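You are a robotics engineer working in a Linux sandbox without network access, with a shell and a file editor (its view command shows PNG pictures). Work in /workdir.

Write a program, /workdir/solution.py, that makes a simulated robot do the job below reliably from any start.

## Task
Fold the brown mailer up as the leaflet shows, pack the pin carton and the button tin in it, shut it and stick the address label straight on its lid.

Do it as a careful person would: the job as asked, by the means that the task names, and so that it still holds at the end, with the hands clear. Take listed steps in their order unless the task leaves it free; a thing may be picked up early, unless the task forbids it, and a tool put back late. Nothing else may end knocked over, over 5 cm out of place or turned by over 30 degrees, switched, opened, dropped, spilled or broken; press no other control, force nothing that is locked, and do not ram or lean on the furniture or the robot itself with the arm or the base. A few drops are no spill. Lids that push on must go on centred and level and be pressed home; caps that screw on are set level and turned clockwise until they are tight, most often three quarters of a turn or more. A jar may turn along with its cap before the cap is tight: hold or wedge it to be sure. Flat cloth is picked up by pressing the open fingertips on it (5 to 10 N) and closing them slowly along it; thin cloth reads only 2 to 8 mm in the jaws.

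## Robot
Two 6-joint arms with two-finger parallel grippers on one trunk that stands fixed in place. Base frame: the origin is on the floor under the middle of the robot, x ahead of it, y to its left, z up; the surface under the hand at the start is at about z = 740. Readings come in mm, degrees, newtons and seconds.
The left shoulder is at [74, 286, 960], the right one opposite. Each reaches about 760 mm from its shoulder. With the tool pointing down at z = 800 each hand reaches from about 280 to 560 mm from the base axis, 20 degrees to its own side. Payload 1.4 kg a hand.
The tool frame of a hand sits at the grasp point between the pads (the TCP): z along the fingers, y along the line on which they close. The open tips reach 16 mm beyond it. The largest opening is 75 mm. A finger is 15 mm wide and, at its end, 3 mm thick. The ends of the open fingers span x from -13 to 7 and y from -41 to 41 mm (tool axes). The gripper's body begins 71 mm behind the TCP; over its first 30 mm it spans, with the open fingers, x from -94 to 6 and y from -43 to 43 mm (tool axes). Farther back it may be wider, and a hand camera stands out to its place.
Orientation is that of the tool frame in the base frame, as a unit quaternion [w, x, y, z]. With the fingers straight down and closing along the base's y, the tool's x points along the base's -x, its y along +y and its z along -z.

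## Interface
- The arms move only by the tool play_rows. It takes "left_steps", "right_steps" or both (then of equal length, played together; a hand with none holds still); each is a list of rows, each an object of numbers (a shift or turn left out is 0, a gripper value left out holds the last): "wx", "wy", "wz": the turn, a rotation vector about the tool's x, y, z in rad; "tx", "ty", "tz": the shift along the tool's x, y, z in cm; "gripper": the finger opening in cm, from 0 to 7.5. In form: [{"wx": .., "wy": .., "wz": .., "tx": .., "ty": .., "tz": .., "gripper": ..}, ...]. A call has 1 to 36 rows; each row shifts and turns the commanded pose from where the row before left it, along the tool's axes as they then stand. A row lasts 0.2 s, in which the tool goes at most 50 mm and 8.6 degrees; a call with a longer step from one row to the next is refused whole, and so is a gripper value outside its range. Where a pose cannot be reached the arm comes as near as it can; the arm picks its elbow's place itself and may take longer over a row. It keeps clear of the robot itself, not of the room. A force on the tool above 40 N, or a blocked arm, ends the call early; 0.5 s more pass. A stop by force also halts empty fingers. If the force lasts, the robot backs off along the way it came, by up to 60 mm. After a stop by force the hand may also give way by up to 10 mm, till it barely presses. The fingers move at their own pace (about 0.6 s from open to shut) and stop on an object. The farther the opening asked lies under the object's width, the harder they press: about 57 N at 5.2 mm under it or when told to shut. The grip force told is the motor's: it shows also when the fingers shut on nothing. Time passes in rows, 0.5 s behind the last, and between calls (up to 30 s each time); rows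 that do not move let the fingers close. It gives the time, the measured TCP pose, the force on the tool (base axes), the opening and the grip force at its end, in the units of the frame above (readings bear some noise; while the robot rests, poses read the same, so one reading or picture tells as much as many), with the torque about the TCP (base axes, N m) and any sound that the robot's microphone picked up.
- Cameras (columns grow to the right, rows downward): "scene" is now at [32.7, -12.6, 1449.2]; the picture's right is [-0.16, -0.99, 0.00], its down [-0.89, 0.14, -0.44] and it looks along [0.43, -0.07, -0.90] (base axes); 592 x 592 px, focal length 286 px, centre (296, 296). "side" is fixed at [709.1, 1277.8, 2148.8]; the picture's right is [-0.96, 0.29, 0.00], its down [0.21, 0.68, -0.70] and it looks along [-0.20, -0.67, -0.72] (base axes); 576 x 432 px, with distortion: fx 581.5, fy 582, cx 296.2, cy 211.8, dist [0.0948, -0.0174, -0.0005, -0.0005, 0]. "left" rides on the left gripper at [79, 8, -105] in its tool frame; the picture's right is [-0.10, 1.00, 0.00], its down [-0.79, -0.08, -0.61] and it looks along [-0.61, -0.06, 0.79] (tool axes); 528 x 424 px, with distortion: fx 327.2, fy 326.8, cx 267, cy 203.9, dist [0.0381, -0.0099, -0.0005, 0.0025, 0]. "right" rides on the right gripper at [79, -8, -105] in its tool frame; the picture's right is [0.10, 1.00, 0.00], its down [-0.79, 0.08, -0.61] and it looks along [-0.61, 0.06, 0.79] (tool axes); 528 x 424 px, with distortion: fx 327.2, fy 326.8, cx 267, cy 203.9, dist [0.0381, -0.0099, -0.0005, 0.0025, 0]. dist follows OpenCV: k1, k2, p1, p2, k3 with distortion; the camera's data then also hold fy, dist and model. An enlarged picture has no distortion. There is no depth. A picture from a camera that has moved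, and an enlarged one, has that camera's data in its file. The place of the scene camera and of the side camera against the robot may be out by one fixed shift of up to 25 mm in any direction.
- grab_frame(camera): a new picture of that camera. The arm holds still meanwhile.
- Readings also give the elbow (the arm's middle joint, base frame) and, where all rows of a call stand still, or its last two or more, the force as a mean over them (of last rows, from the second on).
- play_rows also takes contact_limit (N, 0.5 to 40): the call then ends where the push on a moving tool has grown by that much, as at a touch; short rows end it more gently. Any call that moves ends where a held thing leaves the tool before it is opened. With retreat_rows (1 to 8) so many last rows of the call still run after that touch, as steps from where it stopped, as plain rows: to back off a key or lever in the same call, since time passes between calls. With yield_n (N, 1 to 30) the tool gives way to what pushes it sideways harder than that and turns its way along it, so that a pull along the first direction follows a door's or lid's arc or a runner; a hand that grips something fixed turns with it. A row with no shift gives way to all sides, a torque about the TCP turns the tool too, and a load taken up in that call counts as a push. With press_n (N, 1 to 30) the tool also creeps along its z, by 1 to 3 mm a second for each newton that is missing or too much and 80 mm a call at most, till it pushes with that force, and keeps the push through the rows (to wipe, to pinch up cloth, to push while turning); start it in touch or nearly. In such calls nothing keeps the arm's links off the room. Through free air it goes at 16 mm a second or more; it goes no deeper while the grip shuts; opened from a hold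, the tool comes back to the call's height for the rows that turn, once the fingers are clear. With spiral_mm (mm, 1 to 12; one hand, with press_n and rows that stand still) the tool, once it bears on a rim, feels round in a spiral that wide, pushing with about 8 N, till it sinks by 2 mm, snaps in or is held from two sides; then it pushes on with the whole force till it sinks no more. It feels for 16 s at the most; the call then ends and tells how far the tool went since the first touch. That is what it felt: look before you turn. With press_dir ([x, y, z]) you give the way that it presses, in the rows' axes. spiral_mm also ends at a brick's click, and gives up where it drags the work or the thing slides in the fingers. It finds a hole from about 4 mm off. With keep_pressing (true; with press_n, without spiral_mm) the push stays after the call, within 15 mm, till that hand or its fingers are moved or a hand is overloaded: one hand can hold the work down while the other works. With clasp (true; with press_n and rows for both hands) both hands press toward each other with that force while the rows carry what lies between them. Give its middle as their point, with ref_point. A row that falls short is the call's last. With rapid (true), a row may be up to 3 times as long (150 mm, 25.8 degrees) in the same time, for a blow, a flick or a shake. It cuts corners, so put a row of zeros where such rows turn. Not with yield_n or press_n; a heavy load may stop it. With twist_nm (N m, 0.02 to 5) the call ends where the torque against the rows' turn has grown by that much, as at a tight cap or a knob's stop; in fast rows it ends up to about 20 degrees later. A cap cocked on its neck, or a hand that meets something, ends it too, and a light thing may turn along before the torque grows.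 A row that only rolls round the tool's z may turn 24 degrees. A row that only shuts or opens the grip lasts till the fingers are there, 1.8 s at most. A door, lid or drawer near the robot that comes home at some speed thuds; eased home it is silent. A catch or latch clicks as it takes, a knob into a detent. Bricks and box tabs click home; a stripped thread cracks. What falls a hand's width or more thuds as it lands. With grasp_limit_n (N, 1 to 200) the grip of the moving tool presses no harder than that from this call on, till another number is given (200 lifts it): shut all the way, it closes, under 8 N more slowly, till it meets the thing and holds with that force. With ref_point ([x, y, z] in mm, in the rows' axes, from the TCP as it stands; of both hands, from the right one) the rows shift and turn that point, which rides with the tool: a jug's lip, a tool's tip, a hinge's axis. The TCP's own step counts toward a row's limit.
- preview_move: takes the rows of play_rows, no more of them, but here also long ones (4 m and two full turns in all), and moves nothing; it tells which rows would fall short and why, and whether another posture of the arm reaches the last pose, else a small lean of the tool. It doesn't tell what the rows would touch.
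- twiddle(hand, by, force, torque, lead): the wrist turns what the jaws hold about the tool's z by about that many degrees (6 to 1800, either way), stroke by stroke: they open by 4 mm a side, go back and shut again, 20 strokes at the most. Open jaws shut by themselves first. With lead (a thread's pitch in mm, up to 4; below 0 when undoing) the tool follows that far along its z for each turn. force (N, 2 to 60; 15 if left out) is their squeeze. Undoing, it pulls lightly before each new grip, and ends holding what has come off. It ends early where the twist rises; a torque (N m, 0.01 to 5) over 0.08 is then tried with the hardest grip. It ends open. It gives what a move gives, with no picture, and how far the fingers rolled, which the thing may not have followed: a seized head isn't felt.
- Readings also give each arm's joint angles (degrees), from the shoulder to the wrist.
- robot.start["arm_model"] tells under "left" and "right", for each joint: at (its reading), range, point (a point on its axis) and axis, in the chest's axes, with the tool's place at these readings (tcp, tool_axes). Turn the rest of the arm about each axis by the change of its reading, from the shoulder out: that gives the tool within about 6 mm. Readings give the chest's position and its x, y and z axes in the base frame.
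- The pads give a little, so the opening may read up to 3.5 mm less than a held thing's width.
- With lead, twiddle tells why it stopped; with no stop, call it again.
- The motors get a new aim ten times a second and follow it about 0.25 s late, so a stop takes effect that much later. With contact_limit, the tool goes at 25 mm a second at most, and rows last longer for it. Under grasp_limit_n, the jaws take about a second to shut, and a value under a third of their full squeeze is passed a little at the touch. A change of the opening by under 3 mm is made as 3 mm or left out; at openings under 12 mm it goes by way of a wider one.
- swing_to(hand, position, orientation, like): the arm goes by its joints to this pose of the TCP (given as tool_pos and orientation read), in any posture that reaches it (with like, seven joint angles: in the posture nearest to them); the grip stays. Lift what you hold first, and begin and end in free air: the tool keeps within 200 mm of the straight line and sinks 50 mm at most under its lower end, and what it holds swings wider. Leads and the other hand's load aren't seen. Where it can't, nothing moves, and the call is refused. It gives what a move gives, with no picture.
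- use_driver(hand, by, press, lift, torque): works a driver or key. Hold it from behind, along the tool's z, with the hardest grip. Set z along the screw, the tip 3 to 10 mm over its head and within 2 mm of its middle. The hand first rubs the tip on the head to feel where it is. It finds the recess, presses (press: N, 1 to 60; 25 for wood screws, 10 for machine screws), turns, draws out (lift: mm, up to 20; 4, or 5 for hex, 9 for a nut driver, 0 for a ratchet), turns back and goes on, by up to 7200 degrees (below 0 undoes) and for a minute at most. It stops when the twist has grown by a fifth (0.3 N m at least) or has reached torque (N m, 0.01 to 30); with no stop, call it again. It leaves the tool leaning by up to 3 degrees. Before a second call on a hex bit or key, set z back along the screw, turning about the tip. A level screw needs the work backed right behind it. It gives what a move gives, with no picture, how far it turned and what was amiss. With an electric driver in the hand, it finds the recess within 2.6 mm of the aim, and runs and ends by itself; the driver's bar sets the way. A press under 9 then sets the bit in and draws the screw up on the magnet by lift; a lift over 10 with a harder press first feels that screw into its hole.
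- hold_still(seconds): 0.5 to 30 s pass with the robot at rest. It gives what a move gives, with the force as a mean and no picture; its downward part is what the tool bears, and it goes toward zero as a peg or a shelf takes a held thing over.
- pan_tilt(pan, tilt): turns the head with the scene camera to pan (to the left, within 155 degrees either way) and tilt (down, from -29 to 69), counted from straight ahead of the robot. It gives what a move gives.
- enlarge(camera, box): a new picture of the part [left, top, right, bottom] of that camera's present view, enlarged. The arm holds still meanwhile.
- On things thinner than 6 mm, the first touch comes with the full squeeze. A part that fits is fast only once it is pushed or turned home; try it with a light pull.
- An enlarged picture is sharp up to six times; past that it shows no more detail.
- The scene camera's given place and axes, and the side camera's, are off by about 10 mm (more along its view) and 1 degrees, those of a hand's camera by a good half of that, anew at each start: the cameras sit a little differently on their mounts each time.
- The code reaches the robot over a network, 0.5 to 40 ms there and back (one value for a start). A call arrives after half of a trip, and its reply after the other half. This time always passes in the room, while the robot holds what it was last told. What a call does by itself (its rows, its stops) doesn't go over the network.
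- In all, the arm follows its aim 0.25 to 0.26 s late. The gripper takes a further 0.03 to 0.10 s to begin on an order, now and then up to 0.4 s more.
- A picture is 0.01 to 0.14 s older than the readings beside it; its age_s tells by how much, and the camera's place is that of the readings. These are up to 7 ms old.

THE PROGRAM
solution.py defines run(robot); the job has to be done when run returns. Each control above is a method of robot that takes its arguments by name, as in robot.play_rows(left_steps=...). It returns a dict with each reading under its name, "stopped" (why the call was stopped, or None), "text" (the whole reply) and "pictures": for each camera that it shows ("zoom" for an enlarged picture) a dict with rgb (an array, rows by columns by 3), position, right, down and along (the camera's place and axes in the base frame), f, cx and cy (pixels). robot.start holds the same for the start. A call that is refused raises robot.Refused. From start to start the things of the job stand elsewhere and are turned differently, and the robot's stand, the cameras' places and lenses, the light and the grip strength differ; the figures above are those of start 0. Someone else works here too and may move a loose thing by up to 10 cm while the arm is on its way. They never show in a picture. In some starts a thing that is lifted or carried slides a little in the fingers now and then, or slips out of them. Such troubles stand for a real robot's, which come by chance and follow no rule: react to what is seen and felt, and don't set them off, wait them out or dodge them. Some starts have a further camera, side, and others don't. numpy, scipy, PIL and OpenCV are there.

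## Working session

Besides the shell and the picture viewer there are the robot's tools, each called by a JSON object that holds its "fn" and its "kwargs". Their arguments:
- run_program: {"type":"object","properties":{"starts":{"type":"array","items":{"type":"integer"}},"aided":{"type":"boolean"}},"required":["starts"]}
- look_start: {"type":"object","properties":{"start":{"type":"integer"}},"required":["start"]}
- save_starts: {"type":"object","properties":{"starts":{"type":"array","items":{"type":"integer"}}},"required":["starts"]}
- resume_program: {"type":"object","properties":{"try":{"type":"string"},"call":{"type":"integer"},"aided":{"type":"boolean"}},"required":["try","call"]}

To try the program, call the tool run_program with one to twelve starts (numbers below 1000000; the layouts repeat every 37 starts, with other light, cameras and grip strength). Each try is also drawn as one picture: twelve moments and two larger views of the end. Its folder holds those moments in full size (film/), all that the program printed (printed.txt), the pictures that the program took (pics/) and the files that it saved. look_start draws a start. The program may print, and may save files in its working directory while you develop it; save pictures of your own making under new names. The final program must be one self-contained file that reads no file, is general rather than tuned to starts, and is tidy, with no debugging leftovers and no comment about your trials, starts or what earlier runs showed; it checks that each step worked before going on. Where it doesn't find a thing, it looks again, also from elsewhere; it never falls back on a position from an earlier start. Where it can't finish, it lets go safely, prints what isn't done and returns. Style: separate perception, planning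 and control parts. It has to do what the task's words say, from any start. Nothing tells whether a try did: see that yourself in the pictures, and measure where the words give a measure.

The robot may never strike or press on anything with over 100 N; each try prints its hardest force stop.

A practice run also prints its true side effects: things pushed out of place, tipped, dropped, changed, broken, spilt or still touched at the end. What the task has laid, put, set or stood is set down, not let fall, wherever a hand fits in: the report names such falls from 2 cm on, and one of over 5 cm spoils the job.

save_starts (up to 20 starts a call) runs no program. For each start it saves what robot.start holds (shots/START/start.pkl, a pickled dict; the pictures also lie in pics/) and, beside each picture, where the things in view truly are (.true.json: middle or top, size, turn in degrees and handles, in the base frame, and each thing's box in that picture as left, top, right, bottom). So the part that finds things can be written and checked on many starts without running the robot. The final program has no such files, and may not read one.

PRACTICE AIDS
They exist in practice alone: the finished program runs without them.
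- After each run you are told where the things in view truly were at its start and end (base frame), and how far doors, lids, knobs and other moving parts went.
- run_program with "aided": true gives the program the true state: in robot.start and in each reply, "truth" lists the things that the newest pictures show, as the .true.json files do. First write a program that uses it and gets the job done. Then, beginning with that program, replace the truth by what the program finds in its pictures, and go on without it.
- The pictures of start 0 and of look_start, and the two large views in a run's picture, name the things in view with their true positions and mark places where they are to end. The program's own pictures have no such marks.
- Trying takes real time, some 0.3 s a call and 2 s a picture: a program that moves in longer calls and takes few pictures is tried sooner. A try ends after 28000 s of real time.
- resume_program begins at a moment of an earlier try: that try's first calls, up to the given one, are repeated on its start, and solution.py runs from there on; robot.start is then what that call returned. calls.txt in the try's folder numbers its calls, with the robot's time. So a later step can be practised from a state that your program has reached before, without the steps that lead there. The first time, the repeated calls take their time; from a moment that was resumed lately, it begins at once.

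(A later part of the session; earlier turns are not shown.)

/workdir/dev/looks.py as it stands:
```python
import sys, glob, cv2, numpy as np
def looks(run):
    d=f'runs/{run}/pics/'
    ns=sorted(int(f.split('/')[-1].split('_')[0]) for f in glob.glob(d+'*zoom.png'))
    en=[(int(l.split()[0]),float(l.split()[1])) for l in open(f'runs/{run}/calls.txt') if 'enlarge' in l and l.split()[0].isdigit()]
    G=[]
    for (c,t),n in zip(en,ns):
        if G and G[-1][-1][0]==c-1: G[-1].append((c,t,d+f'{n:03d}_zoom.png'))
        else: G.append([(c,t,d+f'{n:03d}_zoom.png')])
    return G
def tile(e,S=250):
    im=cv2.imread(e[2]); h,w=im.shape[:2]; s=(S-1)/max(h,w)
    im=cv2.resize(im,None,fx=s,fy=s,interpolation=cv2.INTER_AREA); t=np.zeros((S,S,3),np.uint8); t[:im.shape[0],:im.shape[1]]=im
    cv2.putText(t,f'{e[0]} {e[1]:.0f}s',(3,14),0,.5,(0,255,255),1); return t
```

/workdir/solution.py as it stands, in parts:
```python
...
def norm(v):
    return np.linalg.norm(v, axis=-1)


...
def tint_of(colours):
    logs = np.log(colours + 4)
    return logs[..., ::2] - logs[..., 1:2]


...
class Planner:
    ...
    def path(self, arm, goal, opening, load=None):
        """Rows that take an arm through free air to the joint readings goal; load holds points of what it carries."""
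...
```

View /tmp/m.png

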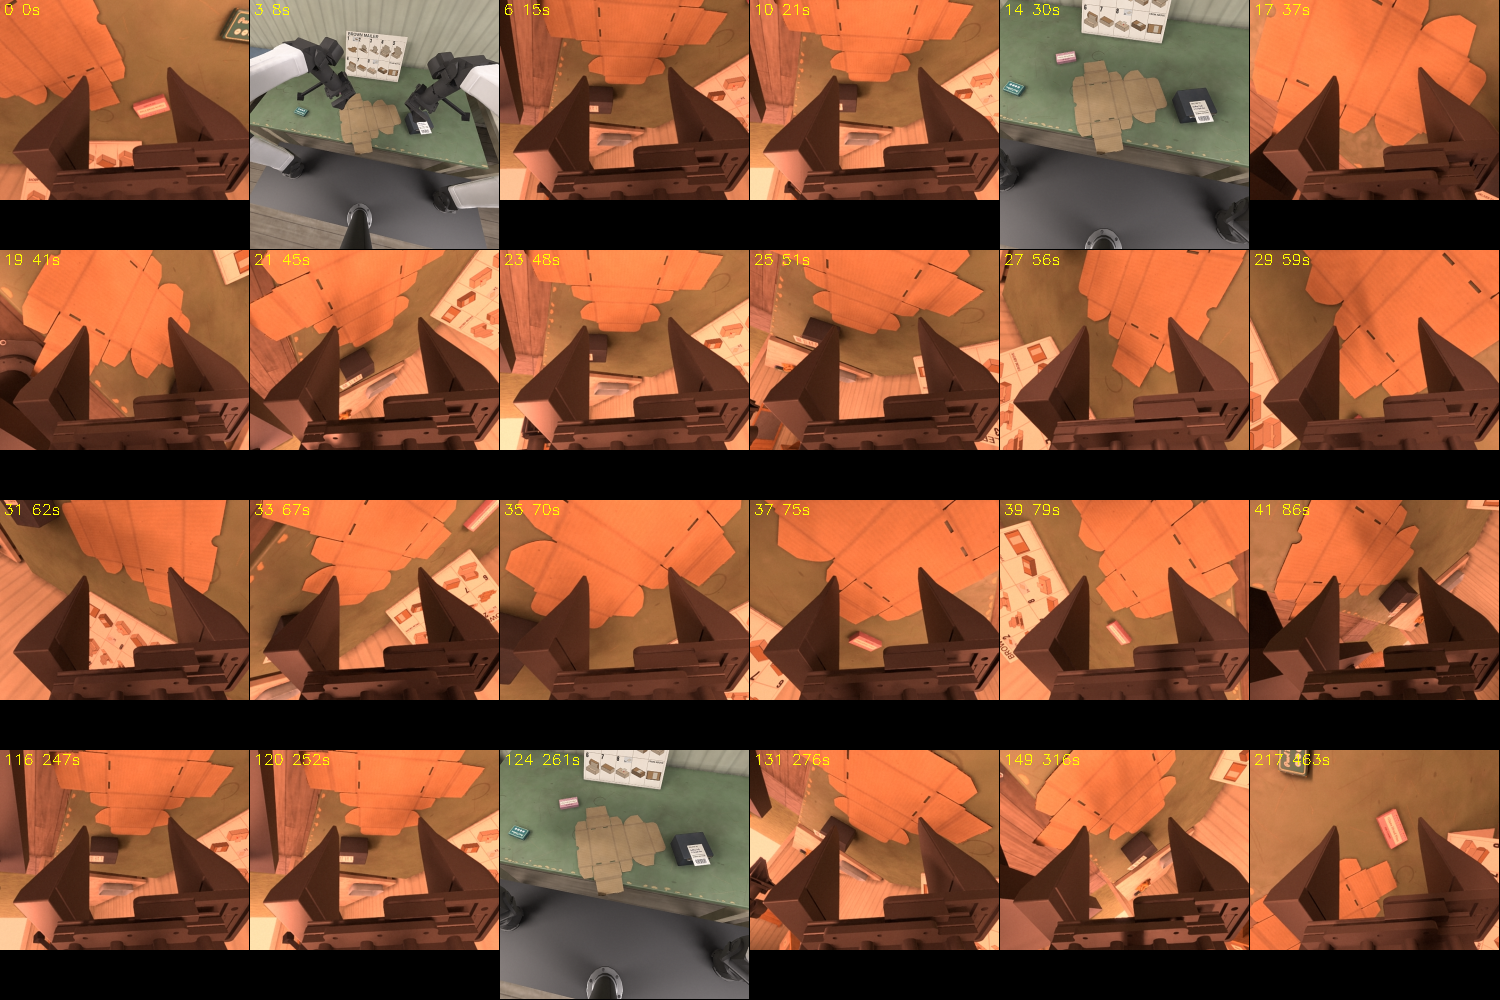

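View /tmp/m2.png

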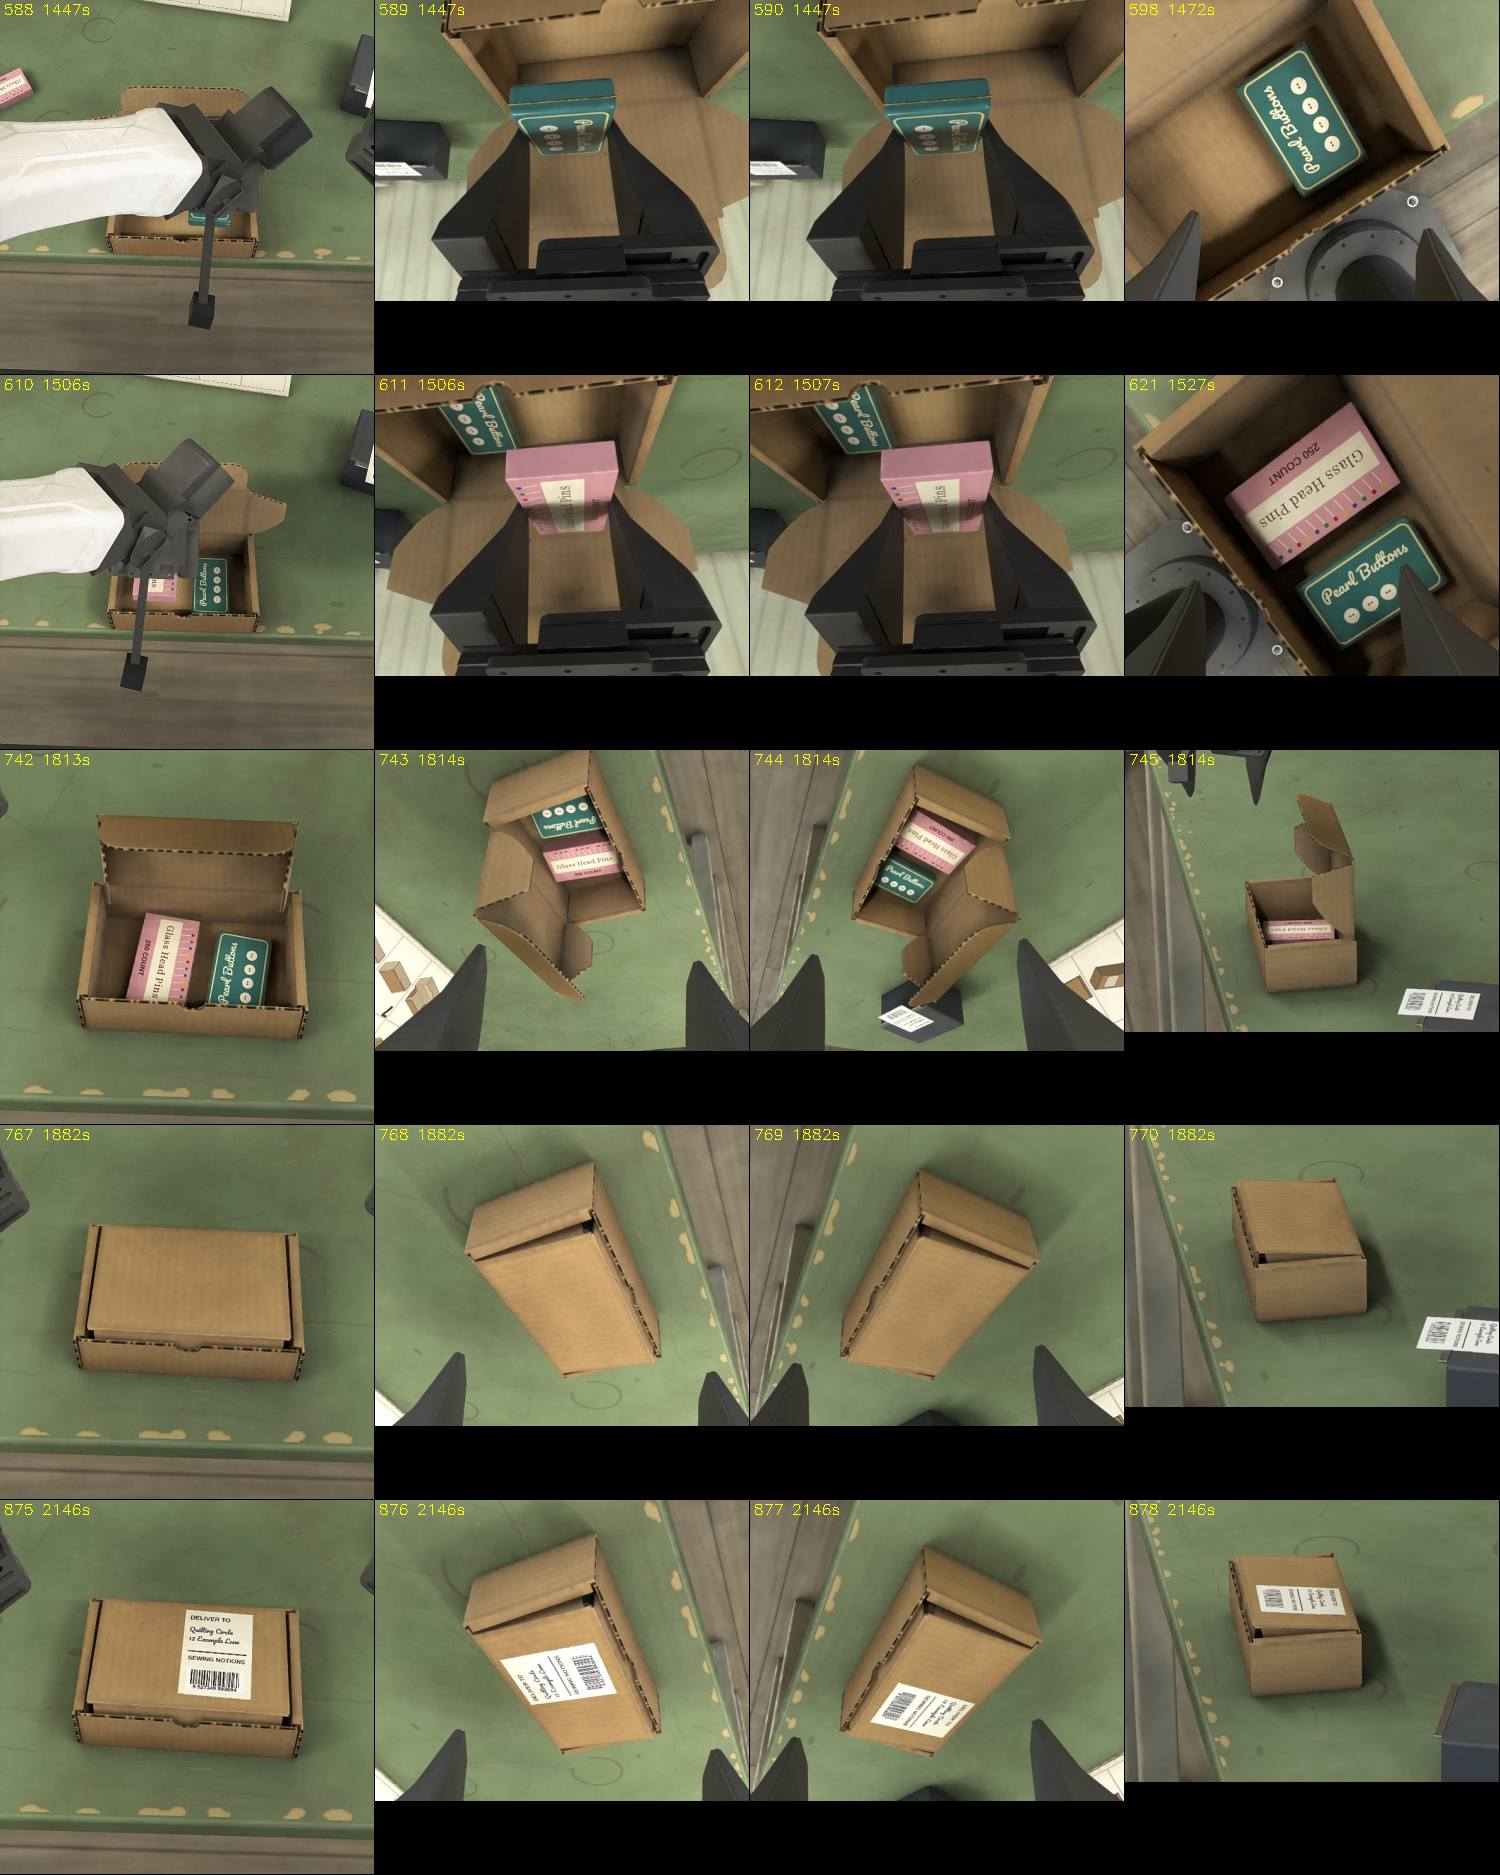

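```bash
cd /workdir && python3 - <<'E'
import sys; sys.path.insert(0,'dev'); sys.path.insert(0,'.')
from looks import *
G=looks('156_start208')
es=[g[0] for g in G if 621<g[0][0]<=747]
T=[tile(e,375) for e in es]
while len(T)%4: T.append(T[0]*0)
cv2.imwrite('/tmp/m2.png',np.vstack([np.hstack(T[i:i+4]) for i in range(0,len(T),4)]))
import solution as S
seen={}
for f in sorted(glob.glob('runs/*/pics/000_left.png')+glob.glob('runs/*/pics/000_right.png')+glob.glob('shots/*/pics/*left.png')+glob.glob('shots/*/pics/*right.png')):
    import re
    k=(re.search(r'(?:start|shots/)(\d+)',f)[1],f.split('_')[-1])
    if k in seen: continue
    im=cv2.imread(f)[...,::-1].astype(np.float32)
    seen[k]=np.median(S.tint_of(im[350:400,170:400].reshape(-1,3)),0)
a=np.array(list(seen.values())); print(len(a),np.percentile(a,[0,1,10,50,90,99,100],axis=0).round(2).T)
print([(k,v.round(2)) for k,v in seen.items() if np.linalg.norm(v-np.median(a,0))>0.1])
im=cv2.imread('runs/156_start205/pics/000_left.png')[...,::-1]
for n,(x,y) in dict(card=(100,80),table=(350,60),finger=(260,370)).items(): print(n,np.median(im[y-8:y+8,x-8:x+8].reshape(-1,3),0))
G=looks('156_start205'); es={e[0]:e for g in G for e in g}
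for c,pts in {6:dict(card=(260,50),table=(420,130),paper=(470,190),finger=(260,370)),35:dict(card=(260,100),table=(330,240),finger=(260,370)),79:dict(card=(250,230),table=(280,80),finger=(260,370)),88:dict(table=(100,100),pink=(235,100),white=(290,90),card=(290,380))}.items():
    im=cv2.imread(es[c][2])[...,::-1]
    print(c,im.shape,{n:np.median(im[y-3:y+3,x-3:x+3].reshape(-1,3),0).tolist() for n,(x,y) in pts.items()})
E
```

```text
212 [[-0.09 -0.06 -0.02  0.03  0.08  0.13  0.6 ]
 [-0.33 -0.31 -0.15 -0.07 -0.02  0.    0.02]]
[(('20', 'right.png'), array([-0.06, -0.31], dtype=float32)), (('5', 'left.png'), array([-0.01, -0.18], dtype=float32)), (('10', 'left.png'), array([-0.06, -0.33], dtype=float32)), (('10', 'right.png'), array([ 0.08, -0.18], dtype=float32)), (('13', 'left.png'), array([ 0.09, -0.21], dtype=float32)), (('13', 'right.png'), array([ 0.13, -0.2 ], dtype=float32)), (('8', 'right.png'), array([-0.05,  0.  ], dtype=float32)), (('23', 'left.png'), array([-0.06, -0.27], dtype=float32)), (('26', 'left.png'), array([ 0.13, -0.16], dtype=float32)), (('40', 'right.png'), array([ 0.11, -0.17], dtype=float32)), (('53', 'right.png'), array([-0.09, -0.28], dtype=float32)), (('39', 'right.png'), array([-0.02,  0.02], dtype=float32)), (('43', 'right.png'), array([ 0.11, -0.22], dtype=float32)), (('60', 'right.png'), array([-0.02,  0.02], dtype=float32)), (('137', 'right.png'), array([ 0.11, -0.19], dtype=float32)), (('144', 'left.png'), array([-0.06,  0.  ], dtype=float32)), (('151', 'right.png'), array([ 0.12, -0.14], dtype=float32)), (('192', 'left.png'), array([ 0.11, -0.17], dtype=float32)), (('194', 'left.png'), array([ 0.12, -0.13], dtype=float32)), (('219', 'right.png'), array([ 0.12, -0.19], dtype=float32)), (('199', 'left.png'), array([-0.04, -0.29], dtype=float32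)), (('204', 'left.png'), array([ 0.19, -0.15], dtype=float32)), (('205', 'left.png'), array([ 0.6 , -0.33], dtype=float32)), (('217', 'left.png'), array([ 0.02, -0.21], dtype=float32))]
card [230.5 110.   59. ]
table [185. 121.  70.]
finger [88. 46. 33.]
6 (425, 528, 3) {'card': [235.0, 113.0, 60.0], 'table': [143.0, 91.5, 51.0], 'paper': [255.0, 175.0, 126.0], 'finger': [67.5, 34.5, 23.0]}
35 (425, 528, 3) {'card': [255.0, 130.0, 72.0], 'table': [169.0, 109.0, 62.0], 'finger': [86.0, 46.0, 30.5]}
79 (425, 528, 3) {'card': [255.0, 133.5, 75.0], 'table': [190.0, 123.5, 71.0], 'finger': [109.0, 58.0, 40.5]}
88 (425, 528, 3) {'table': [192.0, 124.0, 73.0], 'pink': [255.0, 133.0, 106.0], 'white': [255.0, 200.0, 138.0], 'card': [255.0, 126.0, 69.0]}
```

View /tmp/m2.png

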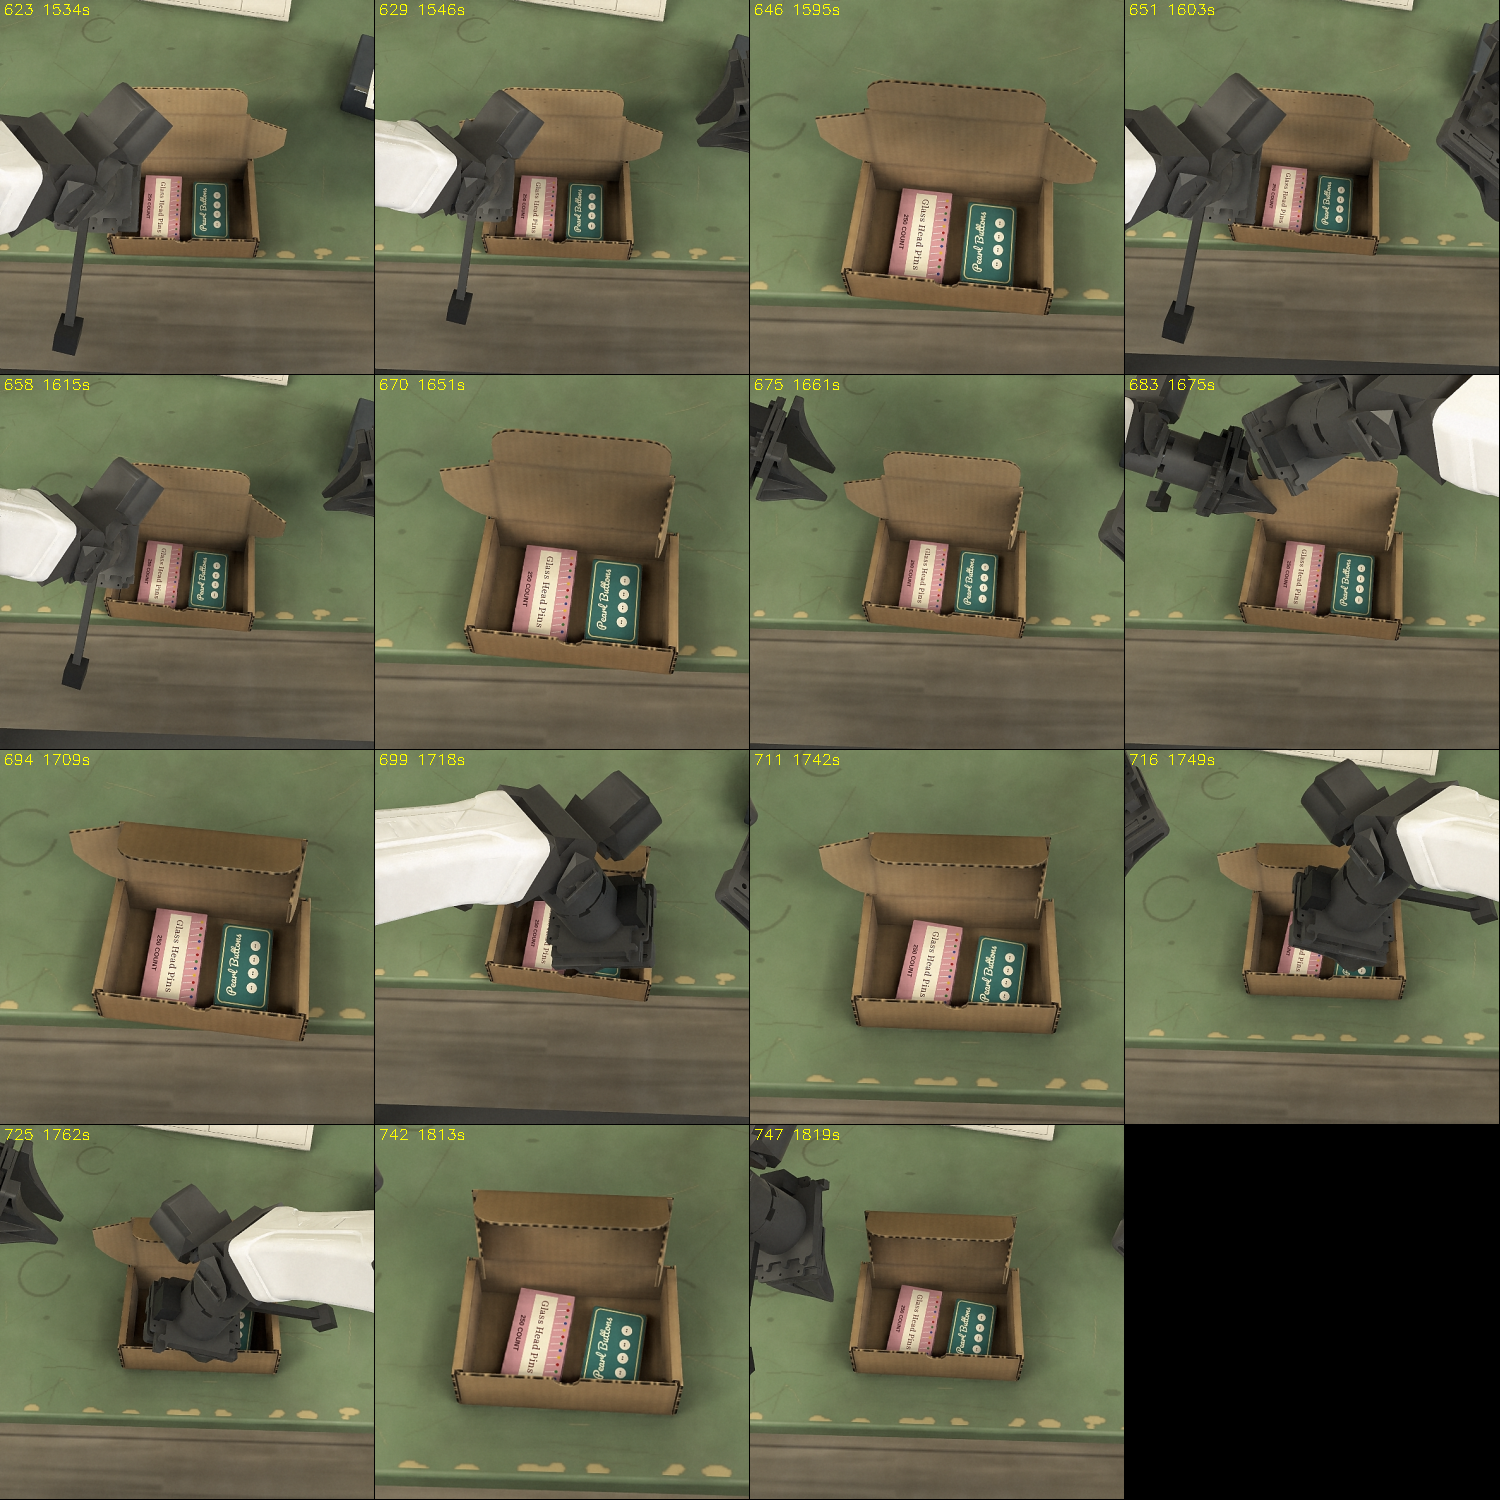

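```bash
cd /workdir && wc -l src/*.py && cat src/c_see.py
```

```text
   340 src/a_geom.py
   166 src/b_model.py
   373 src/c_see.py
   178 src/c_track.py
   453 src/d_plan.py
   633 src/e_strokes.py
   185 src/f_control.py
   328 src/g_hands.py
   366 src/h_job.py
  3022 total


# =========================================================================== perception: pictures

# Tints, as log(red / green) and log(blue / green), once a camera's colours are balanced on the table.
TABLE_TINT = np.array([-0.11, -0.29])


def tint_of(colours):
    logs = np.log(colours + 4)
    return logs[..., ::2] - logs[..., 1:2]


def soft_step(values, low, high):
    return np.clip((values - low) / (high - low), 0, 1)


def unclipped(rgb):
    """A picture's colours, with the red and the green restored that overexposed card has lost."""
    red, green, blue = cv2.split(rgb.astype(np.float32))
    green += np.maximum(1.31 * blue - green, 0) * soft_step(np.minimum(red, green), 243, 250) * soft_step(blue, 228, 218)
    red += np.maximum(1.19 * green - red, 0) * soft_step(red, 238, 248) * soft_step(blue / (green + 1), 0.86, 0.82)
    return cv2.merge([red, green, blue])


def table_grid(xs, ys, z=TABLE):
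    return np.stack(np.meshgrid(xs, ys, z, indexing="ij"), -1)[:, :, 0].astype(float)


class View:
    """A picture without distortion, the frame of its camera, and where the robot is not in the way."""

    def __init__(self, picture, T, robot_balls=(), balance=None):
        self.T, self.f, self.middle = T, picture["f"], np.array([picture["cx"], picture["cy"]]) - 0.5
        self.colours = cv2.GaussianBlur(unclipped(picture["rgb"]), (0, 0), 0.8)
        self.free = np.ones(self.colours.shape[:2], np.uint8)
        for balls, part in product(robot_balls, Arm.PARTS):
            self.cover(balls[part], 1.15 * Arm.RADII[part] + 1.5)
        self.hide(TRUNK)
        self.balance = self.table_balance() if balance is None else balance
        self.colours *= 1 if self.balance is None else self.balance
        self.tint = tint_of(self.colours)

    def cover(self, centres, radii):
        ahead = self.depth(centres) > radii + 12
        rim = turn(EZ, np.arange(0, 360, 30))[..., 0] @ self.T[:3, :3].T
        if ahead.any():
            pixels = self.project(centres[ahead, None] + radii[ahead, None, None] * rim).reshape(-1, 2)
            cv2.fillConvexPoly(self.free, cv2.convexHull(np.clip(pixels, -9000, 9000).astype(np.int32)), 0)

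    def hide(self, solid):
        """Leave out of account what a solid covers."""
        rim = np.vstack([solid.outline, along_outline(solid.outline, 40)[0]])
        corners = apply(solid.T, np.vstack([rim + share * solid.thickness * EZ for share in np.linspace(-0.5, 0.5, 5)]))
        self.cover(corners, np.full(len(corners), 3))

    def table_balance(self):
        """Factors that give the table, as the commonest greenish colour, its usual tint and brightness, if it is in view."""
        grid = table_grid(np.arange(330, 700, 4), np.arange(-560, 560, 4))
        colours = self.at(self.colours, grid)[self.at(self.free, grid) > 0]
        tints = tint_of(colours)
        near = norm(tints - TABLE_TINT) < 0.2
        if near.sum() < 300:
            return None
        for _ in range(3):
            near = norm(tints - np.median(tints[near], 0)) < 0.07
        return 110 * np.exp([TABLE_TINT[0], 0, TABLE_TINT[1]]) / np.median(colours[near], 0)

    def depth(self, points):
        return (points - self.T[:3, 3]) @ self.T[:3, 2]

    def project(self, points):
        local = (points - self.T[:3, 3]) @ self.T[:3, :3]
        return local[..., :2] / np.maximum(local[..., 2:], 1) * self.f + self.middle

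    def rays(self, pixels):
        return (pixels - self.middle) / self.f @ self.T[:3, :2].T + self.T[:3, 2]

    def pick(self, image, pixels):
        """Values of an image at the nearest pixels; zero outside it and where the robot is."""
        rows, columns = self.free.shape
        u, v = np.moveaxis(np.rint(pixels).astype(int), -1, 0)
        inside = (u >= 0) & (u < columns) & (v >= 0) & (v < rows)
        u, v = u * inside, v * inside
        return (image[v, u].T * (inside * self.free[v, u]).T).T

    def at(self, image, points):
        return self.pick(image, self.project(points))

    @cached_property
    def card(self):
        """From 0 to 1, how much each pixel looks like card."""
        red, blue = np.moveaxis(self.tint, -1, 0)
        return soft_step(red - blue, 0.33, 0.44) * soft_step(red, 0.07, 0.14)

    @cached_property
    def table(self):
        return soft_step(norm(self.tint - TABLE_TINT), 0.16, 0.08)

    @cached_property
    def brown(self):
        """How much of the card's colour there is in each pixel: none in the table, in grey and in the card's cut edges."""
        return self.colours @ np.float32([1, -0.6, -0.4])

    @cached_property
    def evidence(self):
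        """At half size, from 0 to 1: the card's outline facing in each of 16 directions, then lines on the card in each of 8."""
        def slopes(image):
            return cv2.resize(np.dstack(np.gradient(image)[::-1]), None, fx=0.5, fy=0.5, interpolation=cv2.INTER_AREA)
        rims, lines = slopes(cv2.GaussianBlur(self.card, (0, 0), 1.3)), slopes(np.log(self.colours[..., :2].mean(2) + 12))
        lines -= cv2.medianBlur(np.dstack([lines, lines]), 5)[..., :2]
        lines *= cv2.resize(cv2.dilate(self.card, np.ones((7, 7))), lines.shape[1::-1])[..., None]
        ways = turn(EZ, np.arange(16) * 22.5)[:, :2, :2].astype(np.float32)
        layers = [soft_step(-rims @ way[:, 0] - 1.5 * abs(rims @ way[:, 1]), 0.015, 0.08) for way in ways]
        layers += [soft_step(abs(lines @ way[:, 0]) - 1.5 * abs(lines @ way[:, 1]), 0.006, 0.025) for way in ways[:8]]
        return cv2.GaussianBlur(cv2.dilate(np.dstack(layers), np.ones((3, 3))), (0, 0), 0.8)


# =========================================================================== perception: the mailer

class Blank:
    """Points along the panels' edges and on their faces, and a chart of the panels with a cell for each mm."""

    CORNER = np.array([-220, -120])

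    def __init__(self):
        self.chart = np.full((400, 440), -1, np.int8)
        rims = []
        for index, (_, _, _, outline) in enumerate(PANELS.values()):
            cv2.fillPoly(self.chart, [np.rint(outline[:, :2] - self.CORNER).astype(np.int32)], index)
            points, normals = along_outline(outline, 6, 2)
            rims.append(np.c_[points, normals, np.full(len(points), index)])
        rims = np.vstack(rims)
        rims = rims[(abs(rims[:, 0]) < 214) | (abs(abs(rims[:, 1]) - 29) > 12)]  # the tabs are left out
        self.points, self.normals, self.panel = rims[:, :3], rims[:, 3:6], rims[:, 6].astype(int)
        rows, columns = np.nonzero(self.chart[::12, ::12] >= 0)
        self.faces = np.c_[12 * np.c_[columns, rows] + self.CORNER, 0 * rows]
        self.face_panel = self.chart[12 * rows, 12 * columns]
        self.hanging = np.array([[each in hanging_on(name) for name in PANELS] for each in PANELS])

    def hits(self, frames, eye, rays):
        """For each panel and ray, at what depth they meet; infinite where they do not."""
        local = frames[:, :3, :3].transpose(0, 2, 1)
        eyes, rays = local @ (eye - frames[:, :3, 3])[..., None], local @ rays.T
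        depth = -eyes[:, 2] / (rays[:, 2] + 1e-9)
        x, y = (np.clip(eyes[:, i] + depth * rays[:, i] - self.CORNER[i] + 0.5, 0, size - 1).astype(int)
                for i, size in enumerate(self.chart.shape[::-1]))
        return np.where(self.chart[y, x] == np.arange(len(frames))[:, None], depth, np.inf)


BLANK = Blank()
Edges = namedtuple("Edges", "panel points pixels outward length bare")
Edges.__doc__ = """Points on the edges that a view should show; bare ones have no card behind them."""


def panel_frames(mailer):
    return mailer.base @ mailer.frames


def placed(frames, points):
    return np.einsum("nij,nj->ni", frames[:, :3, :3], points) + frames[:, :3, 3]


def visible_edges(view, frames):
    eye, own = view.T[:3, 3], frames[BLANK.panel]
    points, faces = placed(own, BLANK.points), own[:, :3, 2]
    facing = np.sign(((eye - points) * faces).sum(1))[:, None]
    points = points + facing * faces * CARD / 2
    tangents = own[:, :3, 1] * BLANK.normals[:, :1] - own[:, :3, 0] * BLANK.normals[:, 1:2]
    pixels, depth = view.project(points), view.depth(points)
    along = (view.project(points + tangents) - pixels) * facing
    outward, scale = unit(along)[:, ::-1] * [-1, 1], view.f / depth
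    middles = view.project(points - facing * faces * CARD / 2)
    inside, outside = (BLANK.hits(frames, eye, view.rays(middles + mm * scale[:, None] * outward)) for mm in (-2.5, 3.5))
    behind, far = frames[outside.argmin(0), :3], outside.min(0)
    flush = (abs((behind[..., 2] * faces).sum(1)) > 0.85) & (abs(((points - behind[..., 3]) * behind[..., 2]).sum(1)) < 3)
    flush &= np.isfinite(far)
    seen = (inside.argmin(0) == BLANK.panel) & np.isfinite(inside.min(0)) & ~flush & (far > depth - 6)
    seen &= view.pick(view.free, pixels) > 0
    return Edges(*(each[seen] for each in (BLANK.panel, points, pixels, outward, norm(along) / scale, np.isinf(far))))


def measure_edges(view, edges, reach):
    """For each edge point, how far outward (mm) the picture shows the edge, in what direction, and how surely."""
    scale, offsets = view.f / view.depth(edges.points), np.linspace(-reach - 1, reach + 1, int(4 * reach) + 9)
    pixels = edges.pixels[:, None] + (offsets * scale[:, None])[..., None] * edges.outward[:, None]
    inner, outer = (map_coordinates(view.brown, (pixels + step * edges.outward[:, None]).T[::-1], order=1, mode="nearest").T
                    for step in (-1.2, 1.2))
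    fall = np.where(edges.bare[:, None], inner - outer, np.maximum(inner - outer, 0.7 * (outer - inner)))
    fall *= view.pick(view.card, pixels - 3 * edges.outward[:, None]) > 0.3
    rows, best = np.arange(len(fall)), (fall * (1 - 0.5 * abs(offsets) / reach))[:, 1:-1].argmax(1) + 1
    a, b, c = (fall[rows, best + i] for i in (-1, 0, 1))
    found = offsets[best] + (offsets[1] - offsets[0]) * np.clip((a - c) / np.minimum(2 * (a - 2 * b + c), -1e-6), -1, 1)
    sure = soft_step(b / (np.maximum(inner, outer)[rows, best].clip(0) + 8), 0.05, 0.2) * (abs(found) < reach)
    rays = view.rays(edges.pixels)
    across = view.rays(edges.pixels + edges.outward) - rays
    direction = unit(np.cross(rays, np.cross(across, view.T[:3, 2])))
    return found * (direction * unit(across)).sum(1), direction, sure * edges.length * np.where(edges.bare, 1, 0.5)


def twist_rates(points, directions, centre):
    """How far points move along directions for each part of a small turn about a centre, and of a shift."""
    return np.c_[np.cross(points - centre, directions), directions]


def twist_about(centre, six):
    return frame(centre) @ small_frame(six) @ frame(-centre)


def likely_place(views, mailer, places):
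    """That one of the places at which most of the mailer lies on what looks like card, and the share that does."""
    points = placed(mailer.frames[BLANK.face_panel], BLANK.faces)[::2]
    shares = []
    for chunk in np.array_split(places, len(places) // 2000 + 1):
        bases = level_frame(chunk, TABLE + CARD / 2)
        spots = points @ bases[:, :3, :3].transpose(0, 2, 1) + bases[:, None, :3, 3]
        shares.append(np.mean([view.at(view.card - (1 + view.table) / 2, spots).mean(1) for view in views], 0))
    shares = np.concatenate(shares)
    return places[shares.argmax()], 2 * shares.max()


def places_around(place, mm, degrees, count=9, turns=9):
    shifts = np.linspace(-mm, mm, count)
    return place + np.array(list(product(shifts, shifts, np.linspace(-degrees, degrees, turns))))


def locate(views, mailer, mm, degrees):
    """Where the mailer lies, within so many mm and degrees of where it is thought to, and how well that fits."""
    found = []
    for yaw in np.arange(-(degrees // 30), degrees // 30 + 1) * 30:
        place = mailer.place + yaw * EZ
        for search in ((mm, 10, 2 * int(mm / 30) + 3, 3), (18, 9, 7, 7), (5, 2, 5, 5)):
            place, share = likely_place(views, mailer, places_around(place, *search))
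        found.append((share, tuple(place)))
    share, place = max(found)
    return mailer.but(place), share


def aim_at_blank(view, mailer, mm):
    """Turn a view's camera so that the mailer, which it seems to show up to so many mm off, comes to its place."""
    eye = view.T[:3, 3]
    seen, known = (unit(apply(each.base, 60 * EY) - eye) for each in (locate([view], mailer, mm, 0)[0], mailer))
    view.T = twist_about(eye, np.r_[np.cross(seen, known), 0, 0, 0]) @ view.T


def camera_by_blank(view, mailer):
    """Move a view's camera to where it must be to see the mailer as it does.

    Gives the covariance of that frame about the mailer's base, or None if too little of the mailer is seen.
    """
    centre, frames = mailer.base[:3, 3], panel_frames(mailer)
    for reach in (22, 16, 12, 8, 5, 3, 2, 2):
        edges = visible_edges(view, frames)
        if len(edges.panel) < 60:
            return None
        misses, directions, sure = measure_edges(view, edges, reach)
        rates, step = twist_rates(edges.points, directions, centre), np.zeros(6)
        for _ in range(4):
            weighted = rates.T * sure / (1 + ((misses - rates @ step) / (reach / 5)) ** 2)
            information = weighted @ rates + np.diag([300] * 3 + [0.002] * 3)
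            step = np.linalg.solve(information, weighted @ misses)
        view.T = inverse(twist_about(centre, step)) @ view.T
    return np.linalg.inv(information) if sure @ (abs(misses) < 1) > 0.6 * edges.length.sum() else None


# =========================================================================== perception: calibration

Sighting = namedtuple("Sighting", "arm q way camera spread")


def calibrate(arms, sightings, mailer):
    """Fit the arms' errors and the mailer's place to sightings, which hold camera frames against the mailer's base."""
    expected = np.r_[np.radians([0.5, 0.5, 0.5, 2.5, 2.5, 2.5, 0.35, 0.35, 0.35]), 4, 4, 9, 7, 7, 4]
    noise = np.diag(np.r_[np.radians([0.08] * 3), [0.5] * 3] ** 2)
    weights = [np.linalg.inv(np.linalg.cholesky(each.spread + noise)) for each in sightings]

    def misses(values):
        for arm, errors in zip(arms, values[3:].reshape(2, -1) * expected):
            arm.offsets, arm.mount_error, arm.shift = np.split(errors, [6, 12])
        base, rows = mailer.but(mailer.place + values[:3]).base, []
        for (arm, q, way, camera, _), weight in zip(sightings, weights):
            miss = base @ camera @ inverse(arm.camera_at(q, way))
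            six = weight @ np.r_[rotvec(miss), apply(miss, base[:3, 3]) - base[:3, 3]]
            rows.append(six / (1 + norm(six) / 12) ** 0.6)
        return np.r_[np.ravel(rows), values[3:], values[:3] / 40]

    values = least_squares(misses, np.zeros(33), method="lm", xtol=1e-4, ftol=1e-4).x
    misses(values)
    return mailer.but(mailer.place + values[:3])


# =========================================================================== perception: the other things

def looks_like(view, name):
    """Where a view shows the colour of an item, or of paper: masks for different light, the second of which holds in any."""
    red, blue = np.moveaxis(view.tint, -1, 0)
    if name == "pin carton":
        limits = (0.2, 0.12, 40), (0.09, 0.12, 70), (-0.01, 0.12, 170), (-0.04, 0.16, 115), (0.35, 0.22, 30)
        return [(red > least) & (blue > -cast) & (view.colours[..., 0] > light) for least, cast, light in limits]
    if name == "button tin":
        limits = (-0.35, -0.22, 25), (-0.22, -0.22, 25), (-0.05, -0.19, 55), (-0.02, -0.12, 110)
        return [(red < most) & (blue > least) & (blue < 0.08) & (view.colours[..., 1] > light) for most, least, light in limits]
    white = (red - blue < 0.3) & (red + np.clip(blue + 0.2, 0, 0.14) > -0.06)
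    return [white & (view.colours[..., 2] > light) for light in (115, 75, 170)]


def outlines(mask):
    return cv2.findContours(mask, cv2.RETR_EXTERNAL, cv2.CHAIN_APPROX_SIMPLE)[0]


def find_patches(view, name, size, plane, within):
    """Frames of the rectangles of a thing's colour in a plane, near its origin, and how far (mm) their sides are from size."""
    cell = max(0.5, within / 250)
    steps = np.arange(-within, within, cell)
    masks = view.at(np.stack(looks_like(view, name), -1), apply(plane, table_grid(steps, steps, 0)))
    speck, *gaps = (cv2.getStructuringElement(cv2.MORPH_ELLIPSE, (int(mm / cell) | 1,) * 2) for mm in (11, 5, 28))
    found = []
    for mask, across in product(np.moveaxis(masks, -1, 0).astype(np.uint8, order="C"), gaps):
        mask = cv2.fillPoly(0 * mask, outlines(cv2.morphologyEx(mask, cv2.MORPH_CLOSE, across)), 1)
        for outline in outlines(cv2.morphologyEx(mask, cv2.MORPH_OPEN, speck)):
            middle, sides, yaw = cv2.minAreaRect(steps[outline[:, 0, ::-1]].astype(np.float32, order="C"))
            if (sides[0] > sides[1]) != (size[0] > size[1]):
                sides, yaw = sides[::-1], yaw + 90
            inside = cv2.fillPoly(0 * mask, [outline], 1) > 0
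            if inside.sum() * cell ** 2 > 0.65 * np.prod(sides) and masks[inside, 1].mean() > 0.02:
                found.append((plane @ level_frame([*middle, wrap(yaw, 180)], 0), abs(np.subtract(sides, size)).max()))
    return sorted(found, key=lambda each: each[1])


def find_thing(view, name, near, within):
    """Frame of an item or of the label, and its error in size; the label's y leads onto its dark feeder."""
    found = find_patches(view, name, ITEMS.get(name, LABEL), frame(near), within)
    if name not in ITEMS:
        red, blue = np.moveaxis(view.tint, -1, 0)
        grey = (blue > -0.1) & (abs(red) < 0.2) & (view.colours[..., 1] < 150)

        def on_feeder(T):
            return view.at(grey, apply(T, [[-42, 28, 0], [-42, 55, 0], [0, 60, 0], [42, 55, 0], [42, 28, 0]])).sum()
        found = [(max(T, T @ frame(rotation=turn(EZ, 180)), key=on_feeder), error) for T, error in found]
        found = [(T, error) for T, error in found if on_feeder(T) > 2]
    return found[0] if found else (None, np.inf)


def table_chart(views):
    """Cells of the table's plane, those in which some view shows the table, and those in which one shows paper."""
    grid = table_grid(np.arange(100, 1000, 4), np.arange(-640, 640, 4))
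    bare = np.any([view.at(view.table, grid) > 0.6 for view in views], 0).astype(np.uint8)
    bare = cv2.morphologyEx(cv2.morphologyEx(bare, cv2.MORPH_OPEN, np.ones((3, 9))), cv2.MORPH_CLOSE, np.ones((3, 7)))
    return grid, bare > 0, np.any([view.at(looks_like(view, "paper")[0], grid) for view in views], 0)


def find_table_edge(views):
    """The table's near edge, as a line (x, y, offset) with its normal pointing onto the table."""
    grid, bare, _ = table_chart(views)
    firsts = grid[bare.argmax(0), np.arange(bare.shape[1])][bare.any(0)]
    lines = np.array([[cosd(skew), sind(skew), -x] for skew in range(-16, 17) for x in range(110, 460, 3)])
    behind = lines[:, :2] @ firsts[:, :2].T + lines[:, 2:]
    return lines[((abs(behind) < 7).sum(1) - (behind < -12).sum(1)).argmax()]


def find_leaflet(views):
    """A solid round the leaflet, which stands on the table and leans back."""
    grid, bare, paper = table_chart(views)
    far_side = (grid[..., 0] > 520) & (abs(grid[..., 1]) < 480)
    covered = cv2.morphologyEx((paper & ~bare & far_side).astype(np.uint8), cv2.MORPH_OPEN, np.ones((3, 3)))
    count, groups, sizes, _ = cv2.connectedComponentsWithStats(covered)
    if count < 2 or sizes[1:, cv2.CC_STAT_AREA].max() < 900:
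        return None
    cells = grid[groups == 1 + sizes[1:, cv2.CC_STAT_AREA].argmax()]
    cells = cells[cells[:, 0] < cells[:, 0].min() + 140]
    outline = cells[cv2.convexHull(cells[:, :2].astype(np.float32), returnPoints=False).ravel()]
    foot = outline[outline[:, 0].argmin()]
    return Prism(about(foot, EY, 15) @ frame(foot + 110 * EZ), outline - foot, 380)
```

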